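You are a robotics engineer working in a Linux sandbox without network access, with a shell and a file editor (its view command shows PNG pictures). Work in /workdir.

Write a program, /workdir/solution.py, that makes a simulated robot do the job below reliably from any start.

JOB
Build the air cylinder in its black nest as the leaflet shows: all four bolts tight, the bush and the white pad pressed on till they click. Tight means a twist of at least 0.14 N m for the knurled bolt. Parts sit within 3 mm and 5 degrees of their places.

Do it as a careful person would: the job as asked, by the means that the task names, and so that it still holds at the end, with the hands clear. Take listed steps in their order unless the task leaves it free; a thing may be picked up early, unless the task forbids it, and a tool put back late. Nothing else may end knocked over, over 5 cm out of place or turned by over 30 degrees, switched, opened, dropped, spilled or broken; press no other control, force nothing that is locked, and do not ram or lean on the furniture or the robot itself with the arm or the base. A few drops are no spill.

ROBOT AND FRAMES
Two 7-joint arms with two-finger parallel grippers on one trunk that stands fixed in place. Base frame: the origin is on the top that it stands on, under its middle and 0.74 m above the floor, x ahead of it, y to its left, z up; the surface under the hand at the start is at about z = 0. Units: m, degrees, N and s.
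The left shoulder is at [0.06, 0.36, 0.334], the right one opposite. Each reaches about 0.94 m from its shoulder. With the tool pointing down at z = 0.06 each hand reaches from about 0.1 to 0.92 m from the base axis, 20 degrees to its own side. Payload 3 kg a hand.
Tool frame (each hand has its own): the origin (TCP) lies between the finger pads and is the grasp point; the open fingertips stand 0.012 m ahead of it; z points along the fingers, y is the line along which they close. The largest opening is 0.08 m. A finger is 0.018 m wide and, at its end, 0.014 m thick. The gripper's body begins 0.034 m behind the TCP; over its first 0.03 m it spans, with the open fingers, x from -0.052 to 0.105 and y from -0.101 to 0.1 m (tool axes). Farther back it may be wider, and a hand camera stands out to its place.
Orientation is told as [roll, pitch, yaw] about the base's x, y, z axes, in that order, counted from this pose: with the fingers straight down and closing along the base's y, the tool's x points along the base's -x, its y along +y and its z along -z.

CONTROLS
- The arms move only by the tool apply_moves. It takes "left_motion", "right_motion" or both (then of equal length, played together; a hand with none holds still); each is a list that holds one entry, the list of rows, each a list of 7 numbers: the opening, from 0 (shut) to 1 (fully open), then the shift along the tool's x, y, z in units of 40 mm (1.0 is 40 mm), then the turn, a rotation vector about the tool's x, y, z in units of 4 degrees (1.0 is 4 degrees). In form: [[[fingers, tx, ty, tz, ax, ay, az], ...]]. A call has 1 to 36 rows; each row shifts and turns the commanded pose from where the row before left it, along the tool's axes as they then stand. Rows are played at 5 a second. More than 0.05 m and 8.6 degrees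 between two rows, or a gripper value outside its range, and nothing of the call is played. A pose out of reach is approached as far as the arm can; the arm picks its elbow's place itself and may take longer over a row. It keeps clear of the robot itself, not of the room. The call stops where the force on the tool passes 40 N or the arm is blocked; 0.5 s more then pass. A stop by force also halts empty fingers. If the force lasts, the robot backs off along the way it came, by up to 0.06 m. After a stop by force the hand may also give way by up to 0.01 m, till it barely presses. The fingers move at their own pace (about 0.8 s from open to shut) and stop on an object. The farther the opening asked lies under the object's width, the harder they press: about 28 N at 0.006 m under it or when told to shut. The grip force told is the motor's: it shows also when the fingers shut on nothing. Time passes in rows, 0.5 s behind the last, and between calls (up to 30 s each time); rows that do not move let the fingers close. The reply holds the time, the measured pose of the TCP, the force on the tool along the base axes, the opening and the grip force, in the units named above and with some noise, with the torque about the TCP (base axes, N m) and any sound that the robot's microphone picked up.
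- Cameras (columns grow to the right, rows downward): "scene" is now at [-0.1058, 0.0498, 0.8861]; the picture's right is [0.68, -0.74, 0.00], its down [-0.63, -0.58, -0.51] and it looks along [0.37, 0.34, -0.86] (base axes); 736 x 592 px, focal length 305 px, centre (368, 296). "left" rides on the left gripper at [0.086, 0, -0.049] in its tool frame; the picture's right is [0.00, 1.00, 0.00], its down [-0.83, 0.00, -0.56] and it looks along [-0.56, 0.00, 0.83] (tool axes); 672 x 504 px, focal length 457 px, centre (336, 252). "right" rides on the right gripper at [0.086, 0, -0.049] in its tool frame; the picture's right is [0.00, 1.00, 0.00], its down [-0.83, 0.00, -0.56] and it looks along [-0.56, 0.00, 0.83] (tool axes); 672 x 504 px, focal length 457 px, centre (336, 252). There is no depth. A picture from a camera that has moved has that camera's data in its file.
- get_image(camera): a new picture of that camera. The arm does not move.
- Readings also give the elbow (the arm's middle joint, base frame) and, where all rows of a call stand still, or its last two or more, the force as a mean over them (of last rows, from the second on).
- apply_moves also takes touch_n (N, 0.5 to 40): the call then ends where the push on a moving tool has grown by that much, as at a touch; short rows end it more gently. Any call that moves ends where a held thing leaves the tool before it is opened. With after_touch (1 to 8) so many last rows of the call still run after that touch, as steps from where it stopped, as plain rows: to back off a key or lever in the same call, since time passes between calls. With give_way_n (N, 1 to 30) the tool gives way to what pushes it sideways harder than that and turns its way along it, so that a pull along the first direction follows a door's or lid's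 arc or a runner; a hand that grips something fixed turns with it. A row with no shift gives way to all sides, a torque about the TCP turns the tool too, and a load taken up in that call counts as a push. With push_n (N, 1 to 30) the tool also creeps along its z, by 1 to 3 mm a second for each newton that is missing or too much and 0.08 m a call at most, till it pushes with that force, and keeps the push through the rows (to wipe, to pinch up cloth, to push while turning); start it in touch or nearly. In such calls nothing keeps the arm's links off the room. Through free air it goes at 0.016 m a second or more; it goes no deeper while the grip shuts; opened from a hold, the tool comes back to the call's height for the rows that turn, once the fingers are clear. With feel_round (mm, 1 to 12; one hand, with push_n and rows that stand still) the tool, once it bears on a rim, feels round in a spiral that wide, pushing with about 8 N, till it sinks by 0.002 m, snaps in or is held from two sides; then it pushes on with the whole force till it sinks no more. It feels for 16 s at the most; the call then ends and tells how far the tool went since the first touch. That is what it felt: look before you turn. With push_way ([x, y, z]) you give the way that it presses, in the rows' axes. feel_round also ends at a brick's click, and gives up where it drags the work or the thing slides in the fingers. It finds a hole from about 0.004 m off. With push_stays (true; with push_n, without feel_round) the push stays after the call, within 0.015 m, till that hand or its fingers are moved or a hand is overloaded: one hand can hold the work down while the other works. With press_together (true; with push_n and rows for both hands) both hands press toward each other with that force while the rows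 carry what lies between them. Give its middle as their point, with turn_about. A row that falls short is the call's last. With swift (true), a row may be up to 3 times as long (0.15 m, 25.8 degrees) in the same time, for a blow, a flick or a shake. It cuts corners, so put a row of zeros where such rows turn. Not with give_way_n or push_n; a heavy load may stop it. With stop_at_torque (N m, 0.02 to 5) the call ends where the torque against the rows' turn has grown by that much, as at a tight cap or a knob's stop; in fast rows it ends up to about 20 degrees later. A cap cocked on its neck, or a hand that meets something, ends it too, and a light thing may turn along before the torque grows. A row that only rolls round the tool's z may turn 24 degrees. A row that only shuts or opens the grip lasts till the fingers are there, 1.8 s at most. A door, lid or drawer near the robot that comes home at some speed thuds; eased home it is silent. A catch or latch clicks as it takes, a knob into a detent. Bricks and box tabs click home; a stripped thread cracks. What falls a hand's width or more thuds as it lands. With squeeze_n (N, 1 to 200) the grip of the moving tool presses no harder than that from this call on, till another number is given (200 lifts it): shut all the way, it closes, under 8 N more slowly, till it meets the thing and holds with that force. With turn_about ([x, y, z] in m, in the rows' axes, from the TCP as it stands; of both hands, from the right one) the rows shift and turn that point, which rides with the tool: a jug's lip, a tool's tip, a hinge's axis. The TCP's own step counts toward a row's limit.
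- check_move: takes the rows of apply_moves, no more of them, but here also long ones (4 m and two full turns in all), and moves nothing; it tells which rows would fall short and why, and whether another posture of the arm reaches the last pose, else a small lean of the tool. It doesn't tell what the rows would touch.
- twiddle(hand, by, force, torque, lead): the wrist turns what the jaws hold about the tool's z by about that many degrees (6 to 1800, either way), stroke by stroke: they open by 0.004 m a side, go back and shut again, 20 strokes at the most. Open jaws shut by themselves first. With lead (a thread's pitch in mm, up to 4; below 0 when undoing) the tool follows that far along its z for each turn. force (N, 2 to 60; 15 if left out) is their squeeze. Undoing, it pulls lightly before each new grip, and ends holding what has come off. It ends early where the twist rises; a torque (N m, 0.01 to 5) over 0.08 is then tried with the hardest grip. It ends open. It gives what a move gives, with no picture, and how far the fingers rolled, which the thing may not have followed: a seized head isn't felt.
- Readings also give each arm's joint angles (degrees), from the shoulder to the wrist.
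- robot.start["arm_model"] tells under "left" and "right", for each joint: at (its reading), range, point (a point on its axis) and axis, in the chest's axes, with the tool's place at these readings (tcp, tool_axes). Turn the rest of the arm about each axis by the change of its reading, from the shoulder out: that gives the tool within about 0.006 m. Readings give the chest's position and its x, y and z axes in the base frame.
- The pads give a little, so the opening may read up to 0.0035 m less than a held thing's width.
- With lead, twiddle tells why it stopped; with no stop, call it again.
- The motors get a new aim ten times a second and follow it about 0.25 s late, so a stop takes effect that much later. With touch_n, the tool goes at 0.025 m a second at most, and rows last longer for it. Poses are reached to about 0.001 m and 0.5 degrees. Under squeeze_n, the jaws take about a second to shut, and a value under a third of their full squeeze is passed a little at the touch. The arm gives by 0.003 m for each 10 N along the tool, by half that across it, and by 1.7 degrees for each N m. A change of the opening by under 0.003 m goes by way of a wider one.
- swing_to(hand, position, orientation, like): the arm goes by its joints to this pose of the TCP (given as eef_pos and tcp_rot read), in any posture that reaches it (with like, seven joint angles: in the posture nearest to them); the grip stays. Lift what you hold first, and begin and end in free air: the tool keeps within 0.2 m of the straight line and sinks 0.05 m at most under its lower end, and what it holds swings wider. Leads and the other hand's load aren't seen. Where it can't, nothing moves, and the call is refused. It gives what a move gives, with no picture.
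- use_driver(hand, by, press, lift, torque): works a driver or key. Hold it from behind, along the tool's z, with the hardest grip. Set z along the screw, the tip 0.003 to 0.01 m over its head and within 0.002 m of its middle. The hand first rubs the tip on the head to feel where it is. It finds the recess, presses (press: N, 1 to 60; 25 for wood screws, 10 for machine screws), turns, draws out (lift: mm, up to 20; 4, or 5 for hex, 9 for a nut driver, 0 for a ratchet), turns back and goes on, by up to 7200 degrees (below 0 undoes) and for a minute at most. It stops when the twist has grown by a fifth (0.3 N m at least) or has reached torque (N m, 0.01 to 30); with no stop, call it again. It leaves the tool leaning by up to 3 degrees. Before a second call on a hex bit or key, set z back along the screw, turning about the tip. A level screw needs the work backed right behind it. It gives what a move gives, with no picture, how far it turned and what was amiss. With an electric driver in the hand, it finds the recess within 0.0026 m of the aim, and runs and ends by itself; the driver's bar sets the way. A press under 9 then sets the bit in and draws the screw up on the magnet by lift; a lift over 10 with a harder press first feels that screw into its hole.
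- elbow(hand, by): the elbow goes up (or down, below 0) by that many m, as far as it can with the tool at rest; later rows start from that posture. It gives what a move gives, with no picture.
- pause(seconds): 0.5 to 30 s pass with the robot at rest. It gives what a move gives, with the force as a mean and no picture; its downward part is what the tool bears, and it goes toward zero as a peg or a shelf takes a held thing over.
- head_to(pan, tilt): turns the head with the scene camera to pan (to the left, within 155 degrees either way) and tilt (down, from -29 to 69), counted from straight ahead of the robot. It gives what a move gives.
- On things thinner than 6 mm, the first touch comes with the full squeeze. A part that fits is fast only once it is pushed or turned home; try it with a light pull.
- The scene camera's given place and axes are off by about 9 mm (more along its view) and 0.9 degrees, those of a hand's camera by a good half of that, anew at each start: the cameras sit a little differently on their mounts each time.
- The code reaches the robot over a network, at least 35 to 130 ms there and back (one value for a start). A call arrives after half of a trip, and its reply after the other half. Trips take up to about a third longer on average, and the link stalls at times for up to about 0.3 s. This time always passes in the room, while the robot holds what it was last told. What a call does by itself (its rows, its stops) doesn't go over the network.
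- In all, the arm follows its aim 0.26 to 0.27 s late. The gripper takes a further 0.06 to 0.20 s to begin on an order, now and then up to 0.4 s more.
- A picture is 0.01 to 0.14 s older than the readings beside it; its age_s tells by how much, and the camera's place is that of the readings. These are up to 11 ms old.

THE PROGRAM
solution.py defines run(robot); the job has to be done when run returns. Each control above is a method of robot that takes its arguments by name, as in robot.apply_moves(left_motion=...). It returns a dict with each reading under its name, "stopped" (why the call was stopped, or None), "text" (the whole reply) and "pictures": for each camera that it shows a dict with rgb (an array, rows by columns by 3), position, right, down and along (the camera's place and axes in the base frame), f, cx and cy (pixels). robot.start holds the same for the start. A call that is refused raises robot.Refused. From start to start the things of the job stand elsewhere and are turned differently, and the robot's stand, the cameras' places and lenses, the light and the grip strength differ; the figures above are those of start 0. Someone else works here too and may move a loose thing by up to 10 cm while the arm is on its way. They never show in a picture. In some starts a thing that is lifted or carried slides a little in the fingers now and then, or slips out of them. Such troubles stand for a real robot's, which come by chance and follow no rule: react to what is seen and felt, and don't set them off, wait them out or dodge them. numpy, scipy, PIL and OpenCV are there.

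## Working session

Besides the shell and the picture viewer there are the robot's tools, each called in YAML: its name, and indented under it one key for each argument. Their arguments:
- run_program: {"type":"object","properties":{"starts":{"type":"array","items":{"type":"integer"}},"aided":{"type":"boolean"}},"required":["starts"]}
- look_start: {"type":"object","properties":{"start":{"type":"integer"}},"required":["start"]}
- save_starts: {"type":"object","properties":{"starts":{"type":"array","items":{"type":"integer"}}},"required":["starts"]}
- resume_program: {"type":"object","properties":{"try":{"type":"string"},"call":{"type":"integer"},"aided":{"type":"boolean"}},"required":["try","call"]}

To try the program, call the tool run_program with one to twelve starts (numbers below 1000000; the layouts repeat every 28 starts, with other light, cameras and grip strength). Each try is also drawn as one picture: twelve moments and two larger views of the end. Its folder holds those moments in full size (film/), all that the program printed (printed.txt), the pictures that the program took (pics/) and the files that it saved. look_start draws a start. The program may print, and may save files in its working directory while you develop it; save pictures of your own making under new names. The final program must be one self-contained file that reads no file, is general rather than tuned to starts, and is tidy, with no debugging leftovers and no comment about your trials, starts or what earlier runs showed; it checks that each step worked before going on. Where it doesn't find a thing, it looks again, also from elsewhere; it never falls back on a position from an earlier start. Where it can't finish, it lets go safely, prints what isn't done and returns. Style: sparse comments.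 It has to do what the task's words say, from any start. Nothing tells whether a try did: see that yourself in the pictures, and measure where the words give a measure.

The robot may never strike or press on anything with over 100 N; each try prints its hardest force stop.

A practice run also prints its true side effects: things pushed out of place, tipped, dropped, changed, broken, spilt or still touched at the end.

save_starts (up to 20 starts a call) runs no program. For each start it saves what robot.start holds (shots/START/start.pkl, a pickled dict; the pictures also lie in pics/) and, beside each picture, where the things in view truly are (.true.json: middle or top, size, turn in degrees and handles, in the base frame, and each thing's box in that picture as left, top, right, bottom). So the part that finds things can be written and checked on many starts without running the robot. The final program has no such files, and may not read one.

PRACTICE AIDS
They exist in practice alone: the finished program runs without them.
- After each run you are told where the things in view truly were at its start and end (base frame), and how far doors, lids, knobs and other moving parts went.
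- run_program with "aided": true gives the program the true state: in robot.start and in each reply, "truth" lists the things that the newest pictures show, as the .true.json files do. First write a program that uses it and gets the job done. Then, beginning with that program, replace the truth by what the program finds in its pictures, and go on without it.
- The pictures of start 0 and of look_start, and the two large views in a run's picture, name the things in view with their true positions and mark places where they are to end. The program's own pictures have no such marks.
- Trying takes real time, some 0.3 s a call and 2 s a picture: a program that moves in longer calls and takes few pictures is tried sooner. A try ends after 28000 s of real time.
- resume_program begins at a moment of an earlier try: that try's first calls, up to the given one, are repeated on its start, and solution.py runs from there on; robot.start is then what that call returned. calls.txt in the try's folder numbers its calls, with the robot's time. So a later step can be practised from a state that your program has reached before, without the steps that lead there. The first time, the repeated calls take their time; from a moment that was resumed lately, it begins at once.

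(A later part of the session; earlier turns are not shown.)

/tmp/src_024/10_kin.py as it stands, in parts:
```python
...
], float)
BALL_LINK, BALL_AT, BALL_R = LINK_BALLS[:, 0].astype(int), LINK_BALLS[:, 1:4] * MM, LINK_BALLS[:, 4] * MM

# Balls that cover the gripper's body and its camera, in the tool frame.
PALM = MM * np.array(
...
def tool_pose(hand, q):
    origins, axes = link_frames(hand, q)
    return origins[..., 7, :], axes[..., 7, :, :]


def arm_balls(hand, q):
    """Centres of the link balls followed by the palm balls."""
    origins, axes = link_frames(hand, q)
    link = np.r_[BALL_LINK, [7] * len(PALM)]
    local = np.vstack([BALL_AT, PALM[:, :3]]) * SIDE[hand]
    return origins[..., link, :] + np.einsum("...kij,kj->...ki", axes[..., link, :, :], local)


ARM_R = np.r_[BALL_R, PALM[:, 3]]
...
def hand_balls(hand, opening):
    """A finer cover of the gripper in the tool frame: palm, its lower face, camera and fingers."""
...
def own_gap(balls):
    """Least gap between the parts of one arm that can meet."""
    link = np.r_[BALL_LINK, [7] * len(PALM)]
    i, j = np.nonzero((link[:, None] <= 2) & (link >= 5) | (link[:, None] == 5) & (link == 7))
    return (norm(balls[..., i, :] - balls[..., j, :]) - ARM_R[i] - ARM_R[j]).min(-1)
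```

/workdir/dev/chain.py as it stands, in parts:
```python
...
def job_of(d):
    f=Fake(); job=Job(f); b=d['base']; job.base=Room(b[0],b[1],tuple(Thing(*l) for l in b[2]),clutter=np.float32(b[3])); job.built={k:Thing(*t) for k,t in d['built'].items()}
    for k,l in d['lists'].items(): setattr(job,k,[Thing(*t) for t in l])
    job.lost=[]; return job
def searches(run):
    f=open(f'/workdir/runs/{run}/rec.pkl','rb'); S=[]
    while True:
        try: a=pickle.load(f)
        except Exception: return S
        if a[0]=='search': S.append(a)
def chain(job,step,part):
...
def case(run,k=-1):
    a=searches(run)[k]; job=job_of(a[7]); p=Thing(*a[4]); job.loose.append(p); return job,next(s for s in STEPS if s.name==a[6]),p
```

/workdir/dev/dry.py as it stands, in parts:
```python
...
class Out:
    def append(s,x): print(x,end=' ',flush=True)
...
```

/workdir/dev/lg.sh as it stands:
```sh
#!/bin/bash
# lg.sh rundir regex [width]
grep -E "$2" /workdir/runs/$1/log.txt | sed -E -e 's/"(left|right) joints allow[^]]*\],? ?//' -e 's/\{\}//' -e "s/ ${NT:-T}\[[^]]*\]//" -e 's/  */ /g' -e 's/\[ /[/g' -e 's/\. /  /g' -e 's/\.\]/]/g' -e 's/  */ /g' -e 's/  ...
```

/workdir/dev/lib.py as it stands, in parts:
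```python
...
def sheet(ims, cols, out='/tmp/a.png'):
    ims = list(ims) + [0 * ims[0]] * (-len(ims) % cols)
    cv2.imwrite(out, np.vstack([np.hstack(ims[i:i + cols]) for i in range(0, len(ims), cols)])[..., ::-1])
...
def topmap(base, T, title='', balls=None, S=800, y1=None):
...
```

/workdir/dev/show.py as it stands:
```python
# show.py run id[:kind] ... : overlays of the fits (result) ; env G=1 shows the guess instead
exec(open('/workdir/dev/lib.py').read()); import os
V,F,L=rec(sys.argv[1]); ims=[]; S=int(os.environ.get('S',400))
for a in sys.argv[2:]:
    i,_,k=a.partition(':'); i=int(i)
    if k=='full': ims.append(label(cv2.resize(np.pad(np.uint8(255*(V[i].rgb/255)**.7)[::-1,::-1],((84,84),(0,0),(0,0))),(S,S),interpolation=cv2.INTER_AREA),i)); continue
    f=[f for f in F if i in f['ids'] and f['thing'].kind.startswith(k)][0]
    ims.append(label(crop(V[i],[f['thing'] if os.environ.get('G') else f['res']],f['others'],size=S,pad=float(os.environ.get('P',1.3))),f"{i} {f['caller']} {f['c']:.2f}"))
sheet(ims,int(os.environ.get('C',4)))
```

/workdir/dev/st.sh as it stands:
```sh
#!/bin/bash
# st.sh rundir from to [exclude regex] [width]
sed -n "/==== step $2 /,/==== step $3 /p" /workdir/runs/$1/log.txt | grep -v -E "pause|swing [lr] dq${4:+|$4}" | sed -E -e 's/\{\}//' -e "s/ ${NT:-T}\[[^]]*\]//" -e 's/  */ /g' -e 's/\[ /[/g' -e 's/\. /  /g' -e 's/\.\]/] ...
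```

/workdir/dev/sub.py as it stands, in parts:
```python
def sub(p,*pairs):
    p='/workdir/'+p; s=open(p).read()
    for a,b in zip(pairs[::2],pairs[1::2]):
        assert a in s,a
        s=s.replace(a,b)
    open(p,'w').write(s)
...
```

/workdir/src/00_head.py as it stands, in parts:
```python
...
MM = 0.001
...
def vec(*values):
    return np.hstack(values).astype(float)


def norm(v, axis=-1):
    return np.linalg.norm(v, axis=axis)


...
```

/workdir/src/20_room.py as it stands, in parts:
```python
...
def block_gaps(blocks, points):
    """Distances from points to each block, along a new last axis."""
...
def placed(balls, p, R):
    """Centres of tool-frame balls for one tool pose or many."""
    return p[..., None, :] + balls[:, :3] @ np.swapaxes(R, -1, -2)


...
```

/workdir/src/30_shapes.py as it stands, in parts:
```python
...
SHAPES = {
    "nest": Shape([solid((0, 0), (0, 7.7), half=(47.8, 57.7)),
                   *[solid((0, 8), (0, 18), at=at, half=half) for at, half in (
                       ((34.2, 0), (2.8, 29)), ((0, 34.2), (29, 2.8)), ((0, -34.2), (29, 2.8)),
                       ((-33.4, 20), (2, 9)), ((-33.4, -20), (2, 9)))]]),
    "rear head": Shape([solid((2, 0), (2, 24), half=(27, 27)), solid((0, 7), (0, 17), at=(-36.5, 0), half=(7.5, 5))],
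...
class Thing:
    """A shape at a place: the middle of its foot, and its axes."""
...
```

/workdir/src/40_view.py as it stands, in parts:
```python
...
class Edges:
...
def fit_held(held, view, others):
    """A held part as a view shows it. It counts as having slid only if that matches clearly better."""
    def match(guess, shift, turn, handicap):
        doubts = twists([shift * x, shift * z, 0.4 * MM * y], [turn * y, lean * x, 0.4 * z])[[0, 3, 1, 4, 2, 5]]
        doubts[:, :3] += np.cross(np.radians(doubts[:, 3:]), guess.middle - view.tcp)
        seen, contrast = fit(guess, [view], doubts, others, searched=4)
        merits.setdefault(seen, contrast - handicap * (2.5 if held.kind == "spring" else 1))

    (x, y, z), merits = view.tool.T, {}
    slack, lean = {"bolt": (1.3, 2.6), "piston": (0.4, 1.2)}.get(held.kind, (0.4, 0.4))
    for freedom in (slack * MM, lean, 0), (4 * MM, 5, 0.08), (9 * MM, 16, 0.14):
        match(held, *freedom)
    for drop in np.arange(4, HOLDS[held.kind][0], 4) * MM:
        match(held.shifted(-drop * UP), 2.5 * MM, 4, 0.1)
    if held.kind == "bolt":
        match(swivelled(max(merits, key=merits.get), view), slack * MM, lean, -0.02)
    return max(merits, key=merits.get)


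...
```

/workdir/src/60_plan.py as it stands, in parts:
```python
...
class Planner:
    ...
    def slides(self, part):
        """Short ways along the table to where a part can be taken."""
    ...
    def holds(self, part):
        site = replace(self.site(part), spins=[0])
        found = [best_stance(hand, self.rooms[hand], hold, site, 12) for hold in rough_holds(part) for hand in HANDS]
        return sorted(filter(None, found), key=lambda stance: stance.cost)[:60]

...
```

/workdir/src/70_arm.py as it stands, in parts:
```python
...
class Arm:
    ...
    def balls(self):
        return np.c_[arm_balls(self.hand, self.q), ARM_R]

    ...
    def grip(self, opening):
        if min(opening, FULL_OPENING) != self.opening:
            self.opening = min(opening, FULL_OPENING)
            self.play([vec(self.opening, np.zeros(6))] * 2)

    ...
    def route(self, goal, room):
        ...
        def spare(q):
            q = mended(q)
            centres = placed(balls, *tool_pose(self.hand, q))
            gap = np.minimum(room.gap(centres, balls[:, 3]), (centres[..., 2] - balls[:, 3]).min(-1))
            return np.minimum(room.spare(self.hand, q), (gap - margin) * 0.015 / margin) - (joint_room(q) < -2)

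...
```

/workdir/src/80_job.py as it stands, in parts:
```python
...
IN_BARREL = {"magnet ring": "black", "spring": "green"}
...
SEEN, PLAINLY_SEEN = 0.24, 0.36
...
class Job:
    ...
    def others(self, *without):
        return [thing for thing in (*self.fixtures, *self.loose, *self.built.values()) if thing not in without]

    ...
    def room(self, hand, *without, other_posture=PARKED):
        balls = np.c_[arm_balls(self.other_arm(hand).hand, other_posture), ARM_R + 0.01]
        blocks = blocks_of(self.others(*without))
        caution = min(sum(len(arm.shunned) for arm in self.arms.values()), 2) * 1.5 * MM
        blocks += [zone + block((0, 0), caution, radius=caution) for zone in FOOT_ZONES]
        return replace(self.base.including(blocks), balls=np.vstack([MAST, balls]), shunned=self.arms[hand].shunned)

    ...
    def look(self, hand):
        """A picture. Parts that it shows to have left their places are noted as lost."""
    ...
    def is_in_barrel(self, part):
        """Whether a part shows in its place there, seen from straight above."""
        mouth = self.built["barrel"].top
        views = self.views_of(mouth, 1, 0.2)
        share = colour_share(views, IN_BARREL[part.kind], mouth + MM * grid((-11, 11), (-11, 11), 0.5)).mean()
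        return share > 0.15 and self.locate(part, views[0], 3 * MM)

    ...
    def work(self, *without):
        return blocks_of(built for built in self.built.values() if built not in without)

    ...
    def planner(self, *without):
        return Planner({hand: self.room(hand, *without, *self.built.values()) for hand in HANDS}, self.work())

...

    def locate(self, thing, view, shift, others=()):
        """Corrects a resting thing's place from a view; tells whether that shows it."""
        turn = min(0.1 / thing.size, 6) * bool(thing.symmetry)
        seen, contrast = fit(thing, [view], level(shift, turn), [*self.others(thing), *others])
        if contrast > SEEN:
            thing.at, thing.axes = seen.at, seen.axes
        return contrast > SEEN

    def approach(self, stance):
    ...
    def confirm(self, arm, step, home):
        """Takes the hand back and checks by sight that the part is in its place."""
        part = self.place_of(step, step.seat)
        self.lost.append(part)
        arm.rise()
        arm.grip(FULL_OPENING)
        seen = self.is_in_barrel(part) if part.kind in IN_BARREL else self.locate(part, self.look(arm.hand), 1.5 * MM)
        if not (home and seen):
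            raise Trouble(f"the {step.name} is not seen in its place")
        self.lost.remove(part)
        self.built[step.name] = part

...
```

```bash
cd /workdir && S=380 OMP_NUM_THREADS=1 python dev/show.py 029_start230 1089:bolt 1093:bolt 1097:bolt 1101:bolt 1089:full 1101:full 1111:full 1111:bolt; sed -n '102,172p' /tmp/l.txt | grep -v "fit match" | sed -E 's/ TRUE/ T/; s/ yaw [-0-9.]+//g; s/ z\[[^]]*\]//' | tail -28;  sed -n '49,160p' /tmp/l.txt | grep "fit match" | sed -E 's/fit match //; s/ TRUE/ T/; s/ yaw [-0-9.]+//g; s/ z\[[^]]*\]//; s/ moved [^c]*/ /; s/ bolt//' | awk '{k=$1; if (k!=p) {n=0; p=k}; n++; if (n==1||n==3||n==7) print}'
```

```text
 915 apply l o0 d[-21.4 0 -66.6] -> [515.5 64.4 85.3] [0 -18 178.7] F[-0.2 0 -0.9] w16.8 
>> put bolt 4 stance bolt left rise 157 [309.1 393.8 141.5] [0 69 82.4] q[-43 -19 2 154 39 104 28] cost 1.2 held [-50.4 0 26.4]
fit locate [933] front head [329.6 365.7 90] moved [0 0 0] c 0.00 T [330 366 101] tilt 0
!! TROUBLE in put the bolt has slid in the fingers
>> put bolt 4 stance bolt left rise 157 [309.2 394 142.2] [-0.6 55.9 82.5] q[-36 -28 -2 157 36 96 34] cost 0.8 held [-43.6 0.5 37.6]
fit locate [936] front head [330 366 90] moved [0.5 0.3 0] c 0.76 T [330 366 101] tilt 0
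!! TROUBLE in put the bolt has slid in the fingers
>> put bolt 4 stance bolt left rise 157 [310.9 395.7 142.3] [-1.1 42.6 75.3] q[-95 -59 54 152 49 120 4] cost 1.6 held [-32.5 1.2 48]
fit locate [945] front head [330 365.7 90] moved [0 -0.3 0] c 0.70 T [330 366 101] tilt 0
 946 apply l o0 d[-0.1 -0.5 -0.1] -> [311.7 395.7 299] [-3.4 40 73.7] F[0 -0.1 -0.1] w16.9 
 947 apply l touch_n: 4.5 o0 d[-39.2 2.8 46.6] -> [311.5 395.6 238.6] [-3.4 40 73.7] F[-0.5 0.5 0] w16.9 
fit locate [949] front head [330.2 365.7 90] moved [0.2 0 0] c 0.67 T [330 366 101] tilt 0
 950 apply l o0 d[0.1 -0.1 0.1] -> [311.4 395.7 238.4] [-4.3 40.7 73] F[-0.1 -0.1 -1.1] w16.9 
 951 apply l touch_n: 4.5 o0 d[-2.7 0.2 3.1] -> [311.8 395 234.5] [-4.3 40.7 73] F[0.2 0.2 -0.3] w16.9 
>> find_hole 
 952 apply l touch_n: 2.5 o0 d[-6.5 0.6 7.6] -> [311.2 395.5 224.6] [-4.3 40.7 73.1] F[0.3 0.3 0.3] w16.9 
 953 apply l touch_n: 6.0 o0 d[-56.9 5 66] -> [312.1 395.5 137.9] [-4.3 40.7 73.1] F[0 0.5 -0.6] w16.9 
 954 apply l push_n: 10.0 o0 -> [312.1 395.2 127.8] [-4.3 40.8 73] F[-1 -0.6 5.9] w16.9 
 955 apply l o25 -> [312.1 395.2 128.2] [-4.3 40.7 73.1] F[-1.2 0.4 -0.1] w25.0 
>> confirm bolt 4 
 956 apply l o25 d[111.9 -9.8 -129.7] -> [311.4 396.1 296.8] [-4.3 40.6 73.1] F[0.6 -0.4 -0.1] w24.9 
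 957 apply l o80 -> [311.3 396.4 296.9] [-4.3 40.7 73.1] F[-0.3 -0.2 -0.5] w79.5 
fit locate [959] bolt [308.5 385.6 24] moved [-0.1 -1.5 0] c 0.22 T [309 344 85] tilt 0
!! TROUBLE in confirm the bolt 4 is not seen in its place
!! TROUBLE in put the bolt 4 is not seen in its place
>> recover bolt [308.6 387.1 24] bolt 4
>> search bolt [308.6 387.1 24] bolt 4
>> SEARCHED bolt [329.5 551.4 14.6] lean [10.6 -56.3] tilt 92 middle [340.7 491.5 12.2] from [308.6 387.1 85] T [341 492 12] tilt 93 [964, 970, 974, 979, 985, 98
[845] [397.6 64.5 68.7] lean [57.1 0] c 0.49 T [460 65 76] tilt 87
[845] [395.6 66.6 101.1] lean [56.2 -0.7] c 0.31 T [460 65 76] tilt 87
[845] [397.7 64.5 67.3] lean [57 0] c 0.47 T [460 65 76] tilt 87
[866] [306.1 383 181.2] lean [0.8 2.1] c 0.21 T [312 415 251] tilt 30
[866] [312.2 425.2 184.8] lean [-2.1 -18.9] c 0.38 T [312 415 251] tilt 30
[866] [308.6 396.9 180.4] lean [-0.3 -4.9] c 0.25 T [312 415 251] tilt 30
[869] [308.5 389 180.8] lean [0 -0.8] c 0.21 T [312 412 249] tilt 25
[869] [314.1 429.4 186.4] lean [-2.7 -21.1] c 0.48 T [312 412 249] tilt 25
[869] [310.4 403 180.7] lean [-0.9 -7.8] c 0.26 T [312 412 249] tilt 25
[882] [396.1 65.2 73.4] lean [57.2 -0.5] c 0.51 T [461 65 83] tilt 90
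[882] [401.4 65 76.8] lean [57.2 -0.5] c 0.52 T [461 65 83] tilt 90
[882] [401.4 65.2 48.2] lean [55 -0.5] c 0.34 T [461 65 83] tilt 90
[917] [398.2 66.1 71.6] lean [57.2 -1.1] c 0.46 T [460 66 76] tilt 87
[917] [398.3 66.2 75.1] lean [57.2 -1.2] c 0.50 T [460 66 76] tilt 87
[917] [398.4 66.2 67.5] lean [57 -1.1] c 0.45 T [460 66 76] tilt 87
[933] [306.6 382.1 181.3] lean [0.5 2.6] c 0.23 T [311 416 250] tilt 31
[933] [312.9 424.6 186.8] lean [-2.4 -18.1] c 0.36 T [311 416 250] tilt 31
[933] [303.6 361 185.6] lean [2 12.9] c 0.24 T [311 416 250] tilt 31
[936] [307.2 387.8 180.7] lean [0.1 -0.3] c 0.23 T [312 426 257] tilt 44
[936] [313.4 425.9 181.8] lean [-2.6 -18.5] c 0.25 T [312 426 257] tilt 44
[936] [303.1 359.2 185.8] lean [2 13.1] c 0.37 T [312 426 257] tilt 44
[945] [309 387.1 181.1] lean [-0.4 0.4] c 0.21 T [321 436 266] tilt 57
[945] [308.4 390 177.9] lean [-1.3 -5.6] c 0.16 T [321 436 266] tilt 57
[945] [303.2 383.8 181.6] lean [2.3 1.9] c 0.27 T [321 436 266] tilt 57
[949] [309 388.8 120] lean [-0.1 -0.8] c 0.23 T [323 437 207] tilt 60
[949] [309 389.1 115.5] lean [0.2 0.1] c 0.23 T [323 437 207] tilt 60
[949] [307.7 389.3 120.1] lean [0.5 -1] c 0.24 T [323 437 207] tilt 60
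```

View /tmp/a.png

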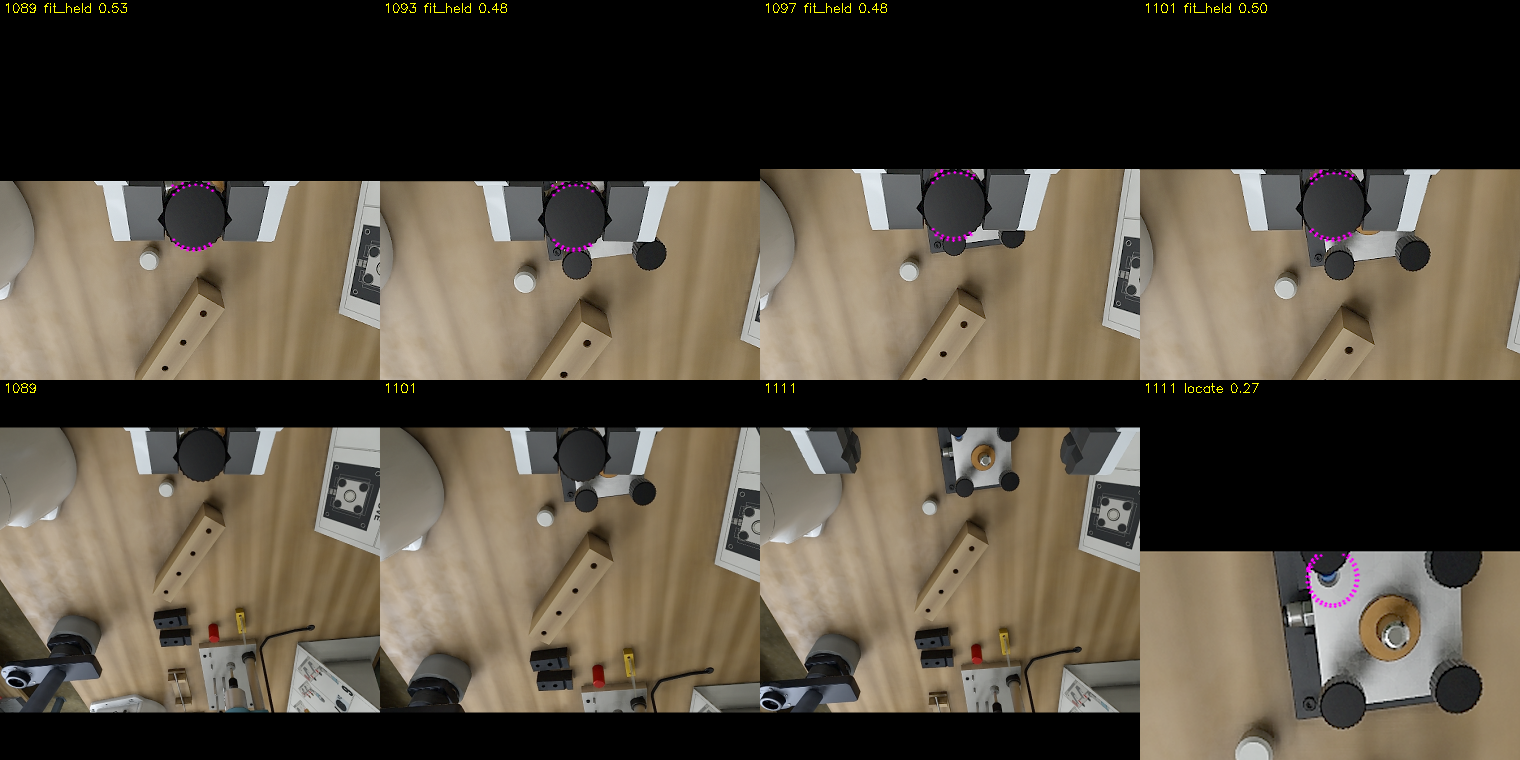

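```bash
cd /workdir && cat > /tmp/t4.py <<'E'
import re,glob,collections,numpy as np
conf=collections.defaultdict(list); depth=collections.defaultdict(list); reach=[]
for run in sorted(glob.glob('/workdir/runs/02[3-9]_*')):
    L=open(run+'/log.txt').read()
    for m in re.finditer(r'>> confirm +([a-z ]+?)(?: \d)? *\n(?:  .*\n)*fit locate .* c ([0-9.]+)',L): conf[m[1]].append(float(m[2]))
    for m in re.finditer(r'>> (?:run_down|tighten).*\n(?:  .*\n)*fit locate .* c ([0-9.]+)',L): reach.append(float(m[1]))
    for blk in re.split(r'\n(?=>> put )',L)[1:]:
        h=re.match(r'>> put ([a-z ]+?)(?: \d)? stance .*?\] \[\s*(\S+)\s+(\S+)\s+(\S+?)\s*\].*held (.*)',blk); blk=re.split(r'\n(?:====|>> (?:take|set_down|recover))',blk)[0]
        d=re.findall(r"touch_n': 6.0.*\n    err .* foot \[\s*\S+\s+\S+\s+(\S+?)\s*\]",blk)
        if d: depth[h[1]].append(float(d[-1]))
        if h[1]=='bolt' and abs(float(h[3]))>40: print(run[-12:],h[3],h[5],'touches',blk.count("touch_n': 2.5"),'depth',d,re.findall('TROUBLE in put (.*)',blk))
for k,v in conf.items(): print(k,len(v),np.sort(v)[:8],np.median(v))
for k,v in depth.items(): print(k,len(v),np.sort(v)[:8],np.median(v))
print(np.sort(reach)[:12],np.median(reach))
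E
python /tmp/t4.py; Q=1 dev/lg.sh 029_start230 '^  (84[6-9]|85[0-9]|86[0-4]|107[3-9]|108[0-7]|75[678]) ' 150 | grep -v pause
```

```text
027_start181 -45. [38.2  0.  47.9] touches 1 depth ['23.9'] ['the bolt 4 is not seen in its place']
029_start224 81. [-53.3   0.   15.4] touches 1 depth ['24.'] ['the bolt 4 is not seen in its place']
029_start230 69. [-50.4   0.   26.4] touches 0 depth [] ['the bolt has slid in the fingers']
029_start230 74. [-52.6   0.2  22.9] touches 0 depth [] ['the bolt has slid in the fingers']
029_start230 69. [-50.4   0.   26.4] touches 0 depth [] ['the bolt has slid in the fingers']
029_start230 55.9 [-43.6   0.5  37.6] touches 0 depth [] ['the bolt has slid in the fingers']
029_start230 42.6 [-32.5   1.2  48. ] touches 1 depth ['19.6'] ['the bolt 4 is not seen in its place']
029_start230 69. [-50.4   0.   26.4] touches 0 depth [] ['the bolt has slid in the fingers']
029_start230 64.4 [-46.9  -0.3  29.8] touches 1 depth ['18.6'] []
029_start241 -81. [53.3  0.  15.4] touches 7 depth ['24.4'] ['the bolt 4 is not seen in its place']
029_start244 75. [-52.2   0.   21. ] touches 1 depth ['20.6'] ['the bolt 4 is not seen in its place']
rear head 44 [0.35 0.36 0.37 0.38 0.39 0.39 0.39 0.41] 0.485
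cushion ring 37 [0.42 0.42 0.44 0.45 0.46 0.5  0.51 0.52] 0.61
barrel 37 [0.35 0.38 0.39 0.41 0.42 0.43 0.44 0.45] 0.51
piston 35 [0.35 0.38 0.39 0.4  0.4  0.42 0.43 0.44] 0.53
magnet ring 34 [0.3  0.31 0.31 0.32 0.33 0.33 0.33 0.35] 0.38
spring 30 [0.27 0.28 0.3  0.31 0.32 0.32 0.32 0.33] 0.355
front head 32 [0.42 0.42 0.43 0.46 0.47 0.47 0.48 0.49] 0.56
bush 31 [0.35 0.35 0.35 0.36 0.38 0.39 0.41 0.43] 0.47
bolt 121 [0.   0.   0.   0.   0.22 0.27 0.33 0.36] 0.48
wiper ring 27 [0.31 0.32 0.34 0.35 0.35 0.36 0.37 0.37] 0.4
pad 27 [0.21 0.37 0.42 0.44 0.44 0.45 0.47 0.48] 0.54
rear head 56 [7.8 7.8 7.9 7.9 7.9 7.9 7.9 8. ] 8.2
cushion ring 45 [27.8 27.9 28.1 28.2 28.2 28.3 28.4 28.5] 29.1
barrel 48 [25.2 25.5 25.6 25.6 25.6 25.7 25.7 25.7] 26.0
piston 45 [26.3 26.8 27.7 30.7 31.6 31.8 31.9 31.9] 32.3
magnet ring 40 [108.6 108.8 109.4 109.5 109.6 109.6 109.7 109.7] 110.1
spring 36 [82.8 82.9 83.1 83.1 83.1 83.2 83.2 83.2] 83.7
front head 38 [89.8 89.8 89.8 89.9 89.9 90.  90.  90. ] 90.2
bush 36 [99.2 99.3 99.3 99.3 99.5 99.6 99.6 99.6] 99.9
bolt 148 [18.6 19.6 20.6 22.2 22.2 22.3 22.4 22.6] 23.8
pad 33 [127.7 130.3 132.  132.1 132.2 132.2 132.2 132.3] 132.4
wiper ring 32 [119.4 119.9 120.1 120.6 120.6 120.9 121.  121. ] 131.2
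[0.32 0.37 0.37 0.37 0.38 0.38 0.39 0.39 0.39 0.39 0.39 0.4 ] 0.52
 756 1114s apply l touch_n: 4.0 o0 d[-0 3.6 25.7] -> [465.6 419.8 32.3] [-7.8 0 -0.2] F[0.1 -0.3 1.2] w0.3 q[-28 20 18 151 8 11 -20] 
 757 1116s apply l push_n: 4.0 o0 d[0 0 0] -> [465.7 420.3 32] [-7.7 -0.1 -0.1] F[0.2 0.3 3.4] w0.3 q[-28 20 17 151 8 11 -20] 
 758 1119s apply l push_n: 4.0 o0 d[50 85.8 -12.1] -> [445 457.5 32.4] [-7.5 -0.3 -0.1] F[0.2 -0.1 0] w0.3 q[-34 19 18 153 9 11 -26] stopped in row 13
 846 1265s swing l dq 1 -> [458.4 84.7 91.6] [-10.1 -20.8 -167.4] F[-0.2 -0.5 -1.1] w17.2 q[11 25 22 124 -2 55 -135] 
 847 1266s swing l dq 0 -> [406.4 110.1 97.7] [-20.7 -19.1 -155.1] F[-0.2 0.6 -0.6] w17.2 q[7 20 26 131 -5 58 -121] 
 848 1267s swing l dq 1 -> [427.1 95 152] [-28.4 -19.1 -142.3] F[-0.9 -0.5 -0.2] w17.2 q[8 20 26 121 -1 74 -111] 
 849 1268s swing l dq 1 -> [436 81.3 210.2] [-34.6 -18.3 -132.6] F[-0.7 -0.8 -1.2] w17.2 q[9 20 26 112 3 87 -103] 
 850 1269s swing l dq 2 -> [438.5 71.1 269.3] [-40.8 -17.4 -124.8] F[0.6 0.6 -1.2] w17.2 q[9 20 26 104 6 100 -96] 
 851 1270s swing l dq 0 -> [434.9 65.8 326] [-45.9 -15.7 -119.4] F[-0.4 0.7 0] w17.2 q[12 19 23 97 9 111 -90] 
 852 1271s swing l dq 1 -> [425.6 63.5 384.8] [-50.6 -13.6 -115.7] F[0.2 -0.8 -0.5] w17.2 q[12 19 23 90 12 121 -83] 
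 853 1272s swing l dq 1 -> [414 67.8 441.7] [-55 -11.4 -113.2] F[-0.7 0.6 -0.8] w17.2 q[12 18 23 83 15 132 -77] 
 854 1273s swing l dq 0 -> [386.1 112.5 430.2] [-62.7 -0.9 -107.1] F[-0.4 0.7 -0.3] w17.2 q[11 13 20 93 15 134 -70] 
 855 1274s swing l dq 0 -> [355.4 154.4 421.1] [-69.4 9.4 -102.4] F[-0.3 0.5 -0.4] w17.2 q[9 8 18 103 14 137 -63] 
 856 1276s swing l dq 1 -> [318.3 196.4 414.6] [-76.1 20.3 -99.4] F[0.5 0.3 -0.5] w17.2 q[8 3 16 114 14 139 -56] 
 857 1277s swing l dq 1 -> [278.8 231.9 409.1] [-83.5 30.5 -98.9] F[-0.2 -0.9 -1] w17.2 q[6 -2 14 124 13 141 -49] 
 858 1278s swing l dq 1 -> [235.9 262.7 406.6] [-92 39.9 -100.3] F[-0.2 0.4 -0.9] w17.2 q[4 -6 12 134 12 144 -42] 
 859 1279s swing l dq 1 -> [190.7 288.1 404.2] [-103.3 47.8 -105.3] F[-0.1 0.5 -0.3] w17.2 q[2 -11 11 144 12 146 -35] 
 860 1280s swing l dq 1 -> [141.8 307.2 403.4] [-118.9 53.9 -115.3] F[1.3 0 -0.3] w17.2 q[-1 -16 10 154 12 148 -27] 
 861 1281s swing l dq 1 -> [177.2 302 356.8] [-96.7 69 -74.1] F[-0.1 0 -0.5] w17.2 q[-16 -17 8 154 20 134 -10] 
 862 1282s swing l dq 1 -> [228.1 314.1 326.7] [-56.8 75.4 -13.5] F[-0.3 0.3 -0.8] w17.2 q[-25 -18 4 154 28 122 5] 
 863 1283s swing l dq 3 -> [274.6 347.8 308.6] [-19.4 73.5 44.5] F[-0.2 -0.3 -0.3] w17.2 q[-32 -18 0 154 34 112 18] 
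 864 1284s swing l dq 2 -> [308.9 394.1 298.5] [-0.5 69.2 82.2] F[0.2 0.2 -0.9] w17.2 q[-42 -18 0 154 39 104 28] 
 1073 1598s swing l dq 1 -> [510.2 64.1 100.8] [-9.3 -21.3 -149.6] F[0.3 -0.1 -1.2] w17.0 q[14 29 17 114 6 57 -126] 
 1074 1599s swing l dq 1 -> [505 57.7 120.5] [-21 -20.4 -121.2] F[0.2 1 -0.9] w17.0 q[9 29 21 112 9 63 -101] 
 1075 1600s swing l dq 1 -> [485.6 47.6 130.6] [-25 -20 -124.7] F[0 -0.7 -0.4] w17.0 q[11 29 22 110 7 69 -101] 
 1076 1601s swing l dq 1 -> [458.6 73.1 169] [-30.6 -16.9 -121.6] F[0.5 -0.8 0.1] w17.0 q[10 22 22 114 7 76 -97] 
 1077 1602s swing l dq 0 -> [429.3 97.6 208] [-36 -13.7 -118.7] F[0.6 -0.1 -1.3] w17.0 q[14 15 17 117 8 84 -95] 
 1078 1603s swing l dq 2 -> [399.3 121 244.3] [-40.5 -11.4 -116] F[0.5 -0.1 -0.5] w17.0 q[13 9 17 121 9 91 -92] 
 1079 1604s swing l dq 4 -> [366 143.1 280.7] [-44.7 -8.9 -113.3] F[0.8 0 0] w17.0 q[12 2 17 124 10 98 -90] 
 1080 1605s swing l dq 6 -> [330.7 163.9 314.2] [-48.4 -6.7 -111] F[-0.1 0.4 -0.2] w17.0 q[12 -5 16 128 11 105 -88] 
 1081 1606s swing l dq 0 -> [293.5 183.7 346.4] [-52.5 -5.1 -108.8] F[-0.3 0 -0.3] w17.0 q[20 -11 8 131 12 112 -85] 
 1082 1607s swing l dq 2 -> [255.1 204.4 376.4] [-56.1 -3.5 -107.3] F[0.2 0.1 -0.5] w17.0 q[20 -18 8 134 13 119 -83] 
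 1083 1608s swing l dq 2 -> [275.1 237.9 357.2] [-57.7 11.1 -78.1] F[-0.2 -0.5 -0.7] w17.0 q[10 -18 3 138 18 116 -60] 
 1084 1610s swing l dq 1 -> [290 273 340.6] [-57.1 26.3 -49.5] F[-0.3 -0.8 -0.4] w17.0 q[-5 -18 4 142 23 113 -39] 
 1085 1611s swing l dq 1 -> [302.5 311.2 325.3] [-52 43.2 -17.4] F[0.4 0 0] w17.0 q[-17 -18 2 146 29 110 -16] 
 1086 1612s swing l dq 0 -> [308.5 351.1 311.6] [-38.2 58.8 20.6] F[-0.4 0.1 0] w17.0 q[-30 -18 3 150 34 107 6] 
 1087 1614s swing l dq 1 -> [308.9 394.1 298.6] [-0.2 68.9 82.2] F[-0.3 0.2 0] w17.0 q[-42 -19 0 154 39 104 28] 
```

```bash
cd /workdir && cat > /tmp/t5.py <<'E'
exec(open('/workdir/dev/lib.py').read())
import re
for run in sorted(glob.glob('/workdir/runs/02[3-9]_*')):
    held=None; prev={}; out=[]
    for l in open(run+'/log.txt'):
        m=re.match(r'>> (put|set_down|rake).*stance ([a-z ]+) (left|right) .*held \[(.*)\]',l)
        if m: held=(m[2],vec([float(x) for x in m[4].split()])/1000)
        elif l.startswith('>> ') and not l.startswith('>> find'): held=None
        m=re.match(r'  (\d+) \d+s (\w+) ([lr]) .* w(\S+) q\[(.*?)\]',l)
        if m:
            h='left' if m[3]=='l' else 'right'; q=vec([float(x) for x in m[5].split()])
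            if m[2]=='swing' and h in prev:
                Q=np.linspace(prev[h],q,6); at,ax=tool_pose(h,Q); w=float(m[4])/2000+.009
                pts=np.array([[0,w,0,.014],[0,-w,0,.014]]+([vec(held[1]*s,SHAPES[held[0]].radius*(.4 if held[0]=='bolt' else 1)) for s in (1,1.5,2)] if held else []))
                c=placed(pts,at,ax); own=arm_balls(h,Q)[:,None,:13]
                g=(norm(c[:,:,None]-own)-pts[:,3,None]-BALL_R[:13]).min()
                if g<.012: out.append(f"{m[1]}:{held and held[0]}:{g*1000:.0f}")
            prev[h]=q
    if out: print(run[-12:],*out)
E
OMP_NUM_THREADS=1 python /tmp/t5.py; for r in 226 239; do Q=1 dev/lg.sh 029_start$r 'passed its' 170;  grep -B30 "passed its" runs/029_start$r/log.txt | grep ">>" | cut -c1-200; done; Q=1 dev/lg.sh 029_start230 'passed its' 170
```

```text
029_start230 860:bolt:-29 861:bolt:-29 925:bolt:8 926:bolt:-44 927:bolt:-44 928:bolt:12
 129 180s apply l touch_n: 6.0 o0 d[-14 0 12.6] -> [329.6 478.5 32.9] [0 48 90] F[0.7 0.2 -1.7] w58.0 q[-34 21 -5 150 46 56 8] stopped in row 5 (left hand): the force on 
 104 153s apply l push_n: 10.0, feel_round: 3.0 o0 d[0 0 0] -> [331.7 365.2 32.8] [0.2 0.4 1] F[-0.6 0 -2] w58.0 q[-19 22 30 151 129 -15 -120] stopped in row 5 (left hand
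 177 276s apply r o0 d[0 0 0] -> [265.2 409.9 15.9] [-1.4 -6.7 143.6] F[-0.1 -0.6 0.6] w49.3 q[60 77 29 48 -27 57 -62] stopped in row 1 (right hand): the force on the too
 758 1119s apply l push_n: 4.0 o0 d[50 85.8 -12.1] -> [445 457.5 32.4] [-7.5 -0.3 -0.1] F[0.2 -0.1 0] w0.3 q[-34 19 18 153 9 11 -26] stopped in row 13 (left hand): the fo
```

```bash
cd /workdir && f() { sed -E 's/ TRUE/ T/; s/ z\[[^]]*\]//'; }; dev/st.sh 029_start226 0 1 'get_' 190 | sed -n '/>> put/,$p' | f | awk '/fit match/{if($3==p)next;p=$3}1' | tail -14; echo; dev/st.sh 029_start239 0 1 'get_|err' 190 | sed -n '/>> put/,$p' | f | awk '/fit match/{if($3==p)next;p=$3}1' | tail -16; echo;  dev/st.sh 029_start239 2 3 'get_|err' 190 | f | awk '/fit match/{if($3==p)next;p=$3}1' | grep -B12 -A8 "^ 177"
```

```text
 127 apply l o0 d[-0.1 0.7 -0.1] -> [328.8 479.1 49.8] [0 48 90] F[-0.6 -0.2 -1.9] w58.0 
 err [-0.7 0.5 -0.7] [0 0 -0.2] foot [328.8 466.2 25.3]
 128 apply l touch_n: 4.5 o0 d[-3 0 2.7] -> [329 478.9 46.3] [0 48 90] F[-0.2 0.9 -2.4] w58.0 
 err [-0.5 0.3 -0.2] [0 0 -0.2] foot [329 466 21.8]
 129 apply l touch_n: 6.0 o0 d[-14 0 12.6] -> [329.6 478.5 32.9] [0 48 90] F[0.7 0.2 -1.7] w58.0 stopped in row 5 (left hand): the force on the tool passed its limit at 40 N (the readings ar
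 err [0.1 -0.1 5.2] [0 0 -0.2] foot [329.6 465.6 8.4]
 130 apply l push_n: 10.0 o0 -> [329.6 478.5 32.7] [-0.3 48.2 89.7] F[-1.7 -0.8 8.1] w58.0 
 131 apply l o66 -> [329.6 478.5 32.7] [-0.4 48.2 89.6] F[0.1 0.6 -0.3] w65.8 
>> confirm rear head 
 132 apply l o66 d[33.5 0 -30.1] -> [329.4 478.1 74.9] [-0.4 48.1 89.7] F[-0.7 0.1 -0.1] w65.8 
 err [-0.2 -0.4 -2.8] [-0.1 -0.2 -0.2]
 133 apply l o80 -> [329.5 478.1 74.7] [-0.4 48.2 89.6] F[-0.7 0.5 -0.1] w79.8 
fit locate [135] rear head [329.6 466 8] yaw 0.0 moved [0.1 0.4 0] c 0.50 T [322 465 20] yaw -90.0 tilt 0
==== step 1 cushion ring after call 135 real 314 cpu 34

 96 apply l touch_n: 4.5 o0 d[0.1 0 26.6] -> [331 365 50.8] [0.2 -0.4 -0.2] F[-0.1 -0.3 -2] w58.0 
fit match [98] rear head [329.6 365.3 26.8] yaw 0.1 lean [-0.2 -0.2] moved [0 0 0] c 0.43 T [322 365 39] yaw -90.0 tilt 0
fit locate [98] nest [330 365.3 0] yaw -0.0 moved [0.2 0.4 0] c 0.37 
 99 apply l o0 d[-0.2 0.4 0] -> [332 365.5 50.5] [0.2 -0.4 -0.1] F[0.3 -0.2 -2.2] w58.0 
 100 apply l touch_n: 4.5 o0 d[0 0 4] -> [331.6 365.6 47.6] [0.2 -0.5 -0.1] F[-0.1 -0.3 -1.9] w58.0 
 101 apply l touch_n: 6.0 o0 d[0.1 0 20.2] -> [331.7 365.7 39.5] [0.2 -0.4 -0.2] F[-0.3 0.3 -2.6] w58.0 TOUCH 
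fit match [103] rear head [330.2 365.6 15.4] yaw 0.0 lean [-0.2 -0.2] moved [0 0 0] c 0.44 T [323 366 27] yaw -90.0 tilt 0
 104 apply l push_n: 10.0, feel_round: 3.0 o0 -> [331.7 365.2 32.8] [0.2 0.4 1] F[-0.6 0 -2] w58.0 stopped in row 5 (left hand): the force on the tool passed its limit at 40 N (the readings 
 105 apply l touch_n: 6.0 o0 d[0 0 5.5] -> [331.7 365.3 32.5] [0.2 0.4 1.1] F[-0.3 0.7 -1.5] w58.0 TOUCH 
 106 apply l push_n: 10.0 o0 -> [331.7 365.4 32.3] [0.1 0.3 0.9] F[-0.5 1.5 7.3] w58.0 
 107 apply l o66 -> [331.8 365.3 32.5] [0.1 0.3 0.9] F[-0.5 0.5 -0.6] w66.2 
>> confirm rear head 
 108 apply l o66 d[0.3 0.2 -44.7] -> [332.2 364.8 73.6] [0.2 0.3 0.9] F[-0.8 0.2 0.5] w66.2 
 109 apply l o80 -> [332.2 364.7 73.8] [0.2 0.3 0.9] F[0.5 0.3 -0.4] w79.9 
fit locate [111] rear head [330.2 364.8 8] yaw 0.0 moved [0.2 -0.5 0] c 0.49 T [323 365 20] yaw -90.0 tilt 0
==== step 1 cushion ring after call 111 real 286 cpu 28
```

```bash
cd /workdir && f() { sed -E 's/ TRUE/ T/; s/ z\[[^]]*\]//'; }; dev/lg.sh 029_start239 '.' 190 | grep -v -E "swing|pause|err" | f | awk '/fit match/{if($3==p)next;p=$3}1' | grep -B10 -A14 "^ 177"; grep -i "force" runs/029_start239/printed.txt | head
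```

```text
(no output)
```

```bash
cd /workdir && f() { sed -E 's/ TRUE/ T/; s/ z\[[^]]*\]//'; }; dev/lg.sh 029_start239 '.' 190 | grep -v -E "swing|pause| err" | f > /tmp/l.txt; grep -B12 -A14 " 177 276s" /tmp/l.txt; head -12 runs/029_start239/printed.txt
```

```text
test drop barrel
the spring has slid in the fingers
the front head has left the fingers
the bolt has left the fingers
no arm gets at the bolt
no arm gets at the bolt
no arm gets at the bolt
STEP FAILED bolt 4 no arm gets at the bolt
```

```bash
cd /workdir && grep -n -B12 -A14 "^ *177 " /tmp/l.txt | cut -c1-200; grep "^  177 " runs/029_start239/log.txt | cut -c1-400
```

```text
  177 250s swing l dq 0 -> [265.4 360.2 746.4] [  0.2 -20.1  -0.3] F[ 0.7 -0.2  0.2] T[-3.  3. -3.] w79.8 q[  0 -50   0 100   0 110   0]  
```

```bash
cd /workdir && grep -c "passed its" runs/029_*/log.txt | grep -v ":0"; grep -l "177 276s" runs/029_*/log.txt; f() { sed -E 's/ TRUE/ T/; s/ z\[[^]]*\]//'; }; dev/lg.sh 029_start230 '.' 190 | grep -v -E "swing|pause| err" | f | grep -B12 -A14 "^ *177 "
```

```text
runs/029_start226/log.txt:1
runs/029_start230/log.txt:2
runs/029_start239/log.txt:1
runs/029_start230/log.txt
TEST DROP mid cushion ring [269.2 413.4 98.2] yaw -74.7 lean [0.2 0.1]
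 137 206s apply l o80 d[0 0 0] -> [269 414.5 114.5] [-0.2 -12.1 -74.7] F[-0.6 -0.7 0.7] w79.7 
>> recover cushion ring [269.2 413.4 98.2] yaw -74.7 lean [0.2 0.1] cushion ring
>> search cushion ring [269.2 413.4 98.2] yaw -74.7 lean [0.2 0.1] cushion ring
>> SEARCHED cushion ring [267.4 412.7 0] yaw -0.0 tilt 0 middle [267.4 412.7 5] from [269.2 413.4 103.2] T [267 413 5] yaw 149.0 tilt 0 [145, 150, 154]
>> take stance cushion ring right rise 70 [261.8 403.7 16.9] [0 -6 142.5] q[57 68 32 56 -28 61 -59] cost 7.2 held [0.3 -10.5 12]
fit locate [170] cushion ring [267.2 413.1 0] yaw -0.0 moved [-0.2 0.5 0] c 0.61 T [267 413 5] yaw 149.0 tilt 0
 171 270s apply r o59 d[-0.5 -0.2 0.1] -> [262.3 403.6 87.7] [0 -6 142.3] F[1.1 0 0.5] w59.0 
 172 272s apply r touch_n: 4.0 o59 d[5.5 0 52.7] -> [262.5 404 33.6] [0 -6 142.3] F[0.2 1 -0.3] w59.0 
fit locate [174] cushion ring [266.9 413.5 0] yaw -0.0 moved [-0.2 0.4 0] c 0.61 T [267 413 5] yaw 149.0 tilt 0
 175 274s apply r o59 d[-0.4 -0.2 0] -> [262.5 403.9 33.2] [0 -6 142.3] F[-0.3 -1.1 0] w59.0 
 176 276s apply r touch_n: 4.0 o59 d[1.8 0 16.9] -> [261 404.5 17.6] [-0.1 -6 142.4] F[-1.5 2.6 1.2] w59.1 
 177 276s apply r o0 d[0 0 0] -> [265.2 409.9 15.9] [-1.4 -6.7 143.6] F[-0.1 -0.6 0.6] w49.3 stopped in row 1 (right hand): the force on the tool passed its limit at 58 N (the readings are f
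!! TROUBLE in take the fingers did not get the cushion ring
 178 278s apply r o57 d[0 0 0] -> [265.4 408.8 17] [-1.1 -6.5 143.2] F[0.7 -0.4 -1.3] w57.8 
 179 279s apply r o57 d[-8.3 -1.7 -70.5] -> [264.4 410.1 87.3] [-1.2 -6.5 143.2] F[-0.2 0 0.9] w57.8 
>> recover cushion ring [266.9 413.5 0] yaw -0.0 cushion ring
>> search cushion ring [266.9 413.5 0] yaw -0.0 cushion ring
 180 281s apply r o80 d[0 0 0] -> [264.4 410.2 87.1] [-1.1 -6.5 143.2] F[0 0.4 0.2] w79.7 
>> SEARCHED cushion ring [266.8 419.8 0] yaw -0.0 tilt 0 middle [266.8 419.8 5] from [266.9 413.5 5] T [267 420 5] yaw 129.0 tilt 0 [185, 191, 207]
>> take stance cushion ring left rise 70 [267.6 419.3 16.9] [0 -6 150] q[-40 11 37 156 153 -22 -8] cost 5.6 held [0.3 0 12]
fit locate [214] cushion ring [266.6 420.1 0] yaw -0.0 moved [-0.2 0.3 0] c 0.63 T [267 420 5] yaw 129.0 tilt 0
 215 349s apply l o38 d[-0.3 -0.1 0] -> [267.5 419 87.3] [-0.2 -6 149.9] F[0.5 0.7 0] w37.8 
 216 352s apply l touch_n: 4.0 o38 d[5.5 0 52.7] -> [268 420.1 34.1] [0 -6 150] F[0.1 -0.3 0.1] w37.8 
fit locate [218] cushion ring [266 420 0] yaw -0.0 moved [-0.6 -0.1 0] c 0.63 T [267 420 5] yaw 129.0 tilt 0
 219 354s apply l o38 d[-0.4 0.4 0] -> [267.1 419.7 34.2] [0 -6 150] F[-0.6 0.4 -0.5] w37.8 
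 220 355s apply l touch_n: 4.0 o38 d[1.8 0 16.9] -> [267.1 419.6 16.8] [0 -6 150] F[0.2 0.5 0.2] w37.8 
```

```bash
cd /workdir && cat > /tmp/ed.py <<'E'
exec(open('/workdir/dev/sub.py').read())
sub('src/70_arm.py','''            gap = np.minimum(room.gap(centres, balls[:, 3]), (centres[..., 2] - balls[:, 3]).min(-1))
''','''            own = norm(centres[..., None, :] - arm_balls(self.hand, q)[:, None, UPPER_BALLS]) - BALL_R[UPPER_BALLS]
            near = np.minimum(centres[..., 2], own.min(-1)) - balls[:, 3]
            gap = np.minimum(room.gap(centres, balls[:, 3]), near.min(-1))
''')
sub('src/10_kin.py','''LINK_BALLS[:, 4] * MM
''','''LINK_BALLS[:, 4] * MM
UPPER_BALLS = np.nonzero(BALL_LINK <= 2)[0]
''')
sub('src/40_view.py','''    slack, lean = {"bolt": (1.3, 2.6), "piston": (0.4, 1.2)}.get(held.kind, (0.4, 0.4))
''','''    tip_shows = held.kind == "bolt" and abs(held.axis @ x) < 0.69
    slack, lean = (1.3, 2.6) if tip_shows else (0.4, 1.2 if held.kind == "piston" else 0.4)
''','''    if held.kind == "bolt":
        match(sw''','''    if tip_shows:
        match(sw''')
sub('src/80_job.py','def locate(self, thing, view, shift, others=()):','def locate(self, thing, view, shift, others=(), least=SEEN):',
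'''        if contrast > SEEN:
            thing.at, thing.axes = seen.at, seen.axes
        return contrast > SEEN
''','''        if contrast > least:
            thing.at, thing.axes = seen.at, seen.axes
        return contrast > least
''','''        seen = self.is_in_barrel(part) if part.kind in IN_BARREL else self.locate(part, self.look(arm.hand), 1.5 * MM)
''','''        if part.kind in IN_BARREL:
            seen = self.is_in_barrel(part)
        else:
            seen = self.locate(part, self.look(arm.hand), 1.5 * MM, least=PLAINLY_SEEN if part.kind == "bolt" else SEEN)
''')
E
python /tmp/ed.py
cat > /tmp/t6.py <<'E'
exec(open('/workdir/dev/chain.py').read())
ims=[]
job,step,p=case('029_start239'); ims.append(topmap(job.base,job.others(),'239'))
ways=job.planner(p); H=ways.holds(p); print(len(H),[(h.hand[0],round(h.cost,1),round(h.grip.width*1000)) for h in H[:20]]); S=list(itertools.islice(ways.slides(p),16)); print([(s[:2]*1000).round() for s in S])
a=searches('029_start230'); k=[i for i,x in enumerate(a) if x[1][0]=='bolt']; job=job_of(a[k[1]][7]); p=Thing(*a[k[0]][4]); job.loose.append(p)
q=vec(-34,19,18,153,9,11,-26); at,ax=tool_pose('left',q); hb=hand_balls('left',0); c=placed(hb,at,ax)
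ims.append(topmap(job.base,job.others(),'230',np.c_[arm_balls('left',q),ARM_R][22:]))
print('own',own_gap(arm_balls('left',q)),'leaflet',job.base.gap(c,hb[:,3]),'work hand',(block_gaps(job.work(),c).min(-1)-hb[:,3]).min(),'work arm',(block_gaps(job.work(),arm_balls('left',q)).min(-1)-ARM_R).min())
sheet(ims,2)
E
OMP_NUM_THREADS=1 python /tmp/t6.py
```

```text
22 [('l', np.float64(2.8), 20), ('r', np.float64(6.4), 0), ('l', np.float64(6.5), 0), ('r', np.float64(6.7), 0), ('l', np.float64(6.8), 0), ('l', np.float64(7.0), 0), ('l', np.float64(7.1), 0), ('l', np.float64(7.1), 0), ('r', np.float64(7.2), 0), ('l', np.float64(7.2), 0), ('l', np.float64(7.4), 0), ('l', np.float64(7.6), 0), ('l', np.float64(7.6), 0), ('l', np.float64(7.9), 0), ('l', np.float64(8.1), 0), ('l', np.float64(8.2), 0), ('l', np.float64(8.4), 0), ('l', np.float64(8.5), 0), ('l', np.float64(8.6), 0), ('l', np.float64(8.6), 0)]
[]
own 0.046518277694287805 leaflet 0.02626559598184019 work hand 0.03981571033339347 work arm 0.03981571033339347
```

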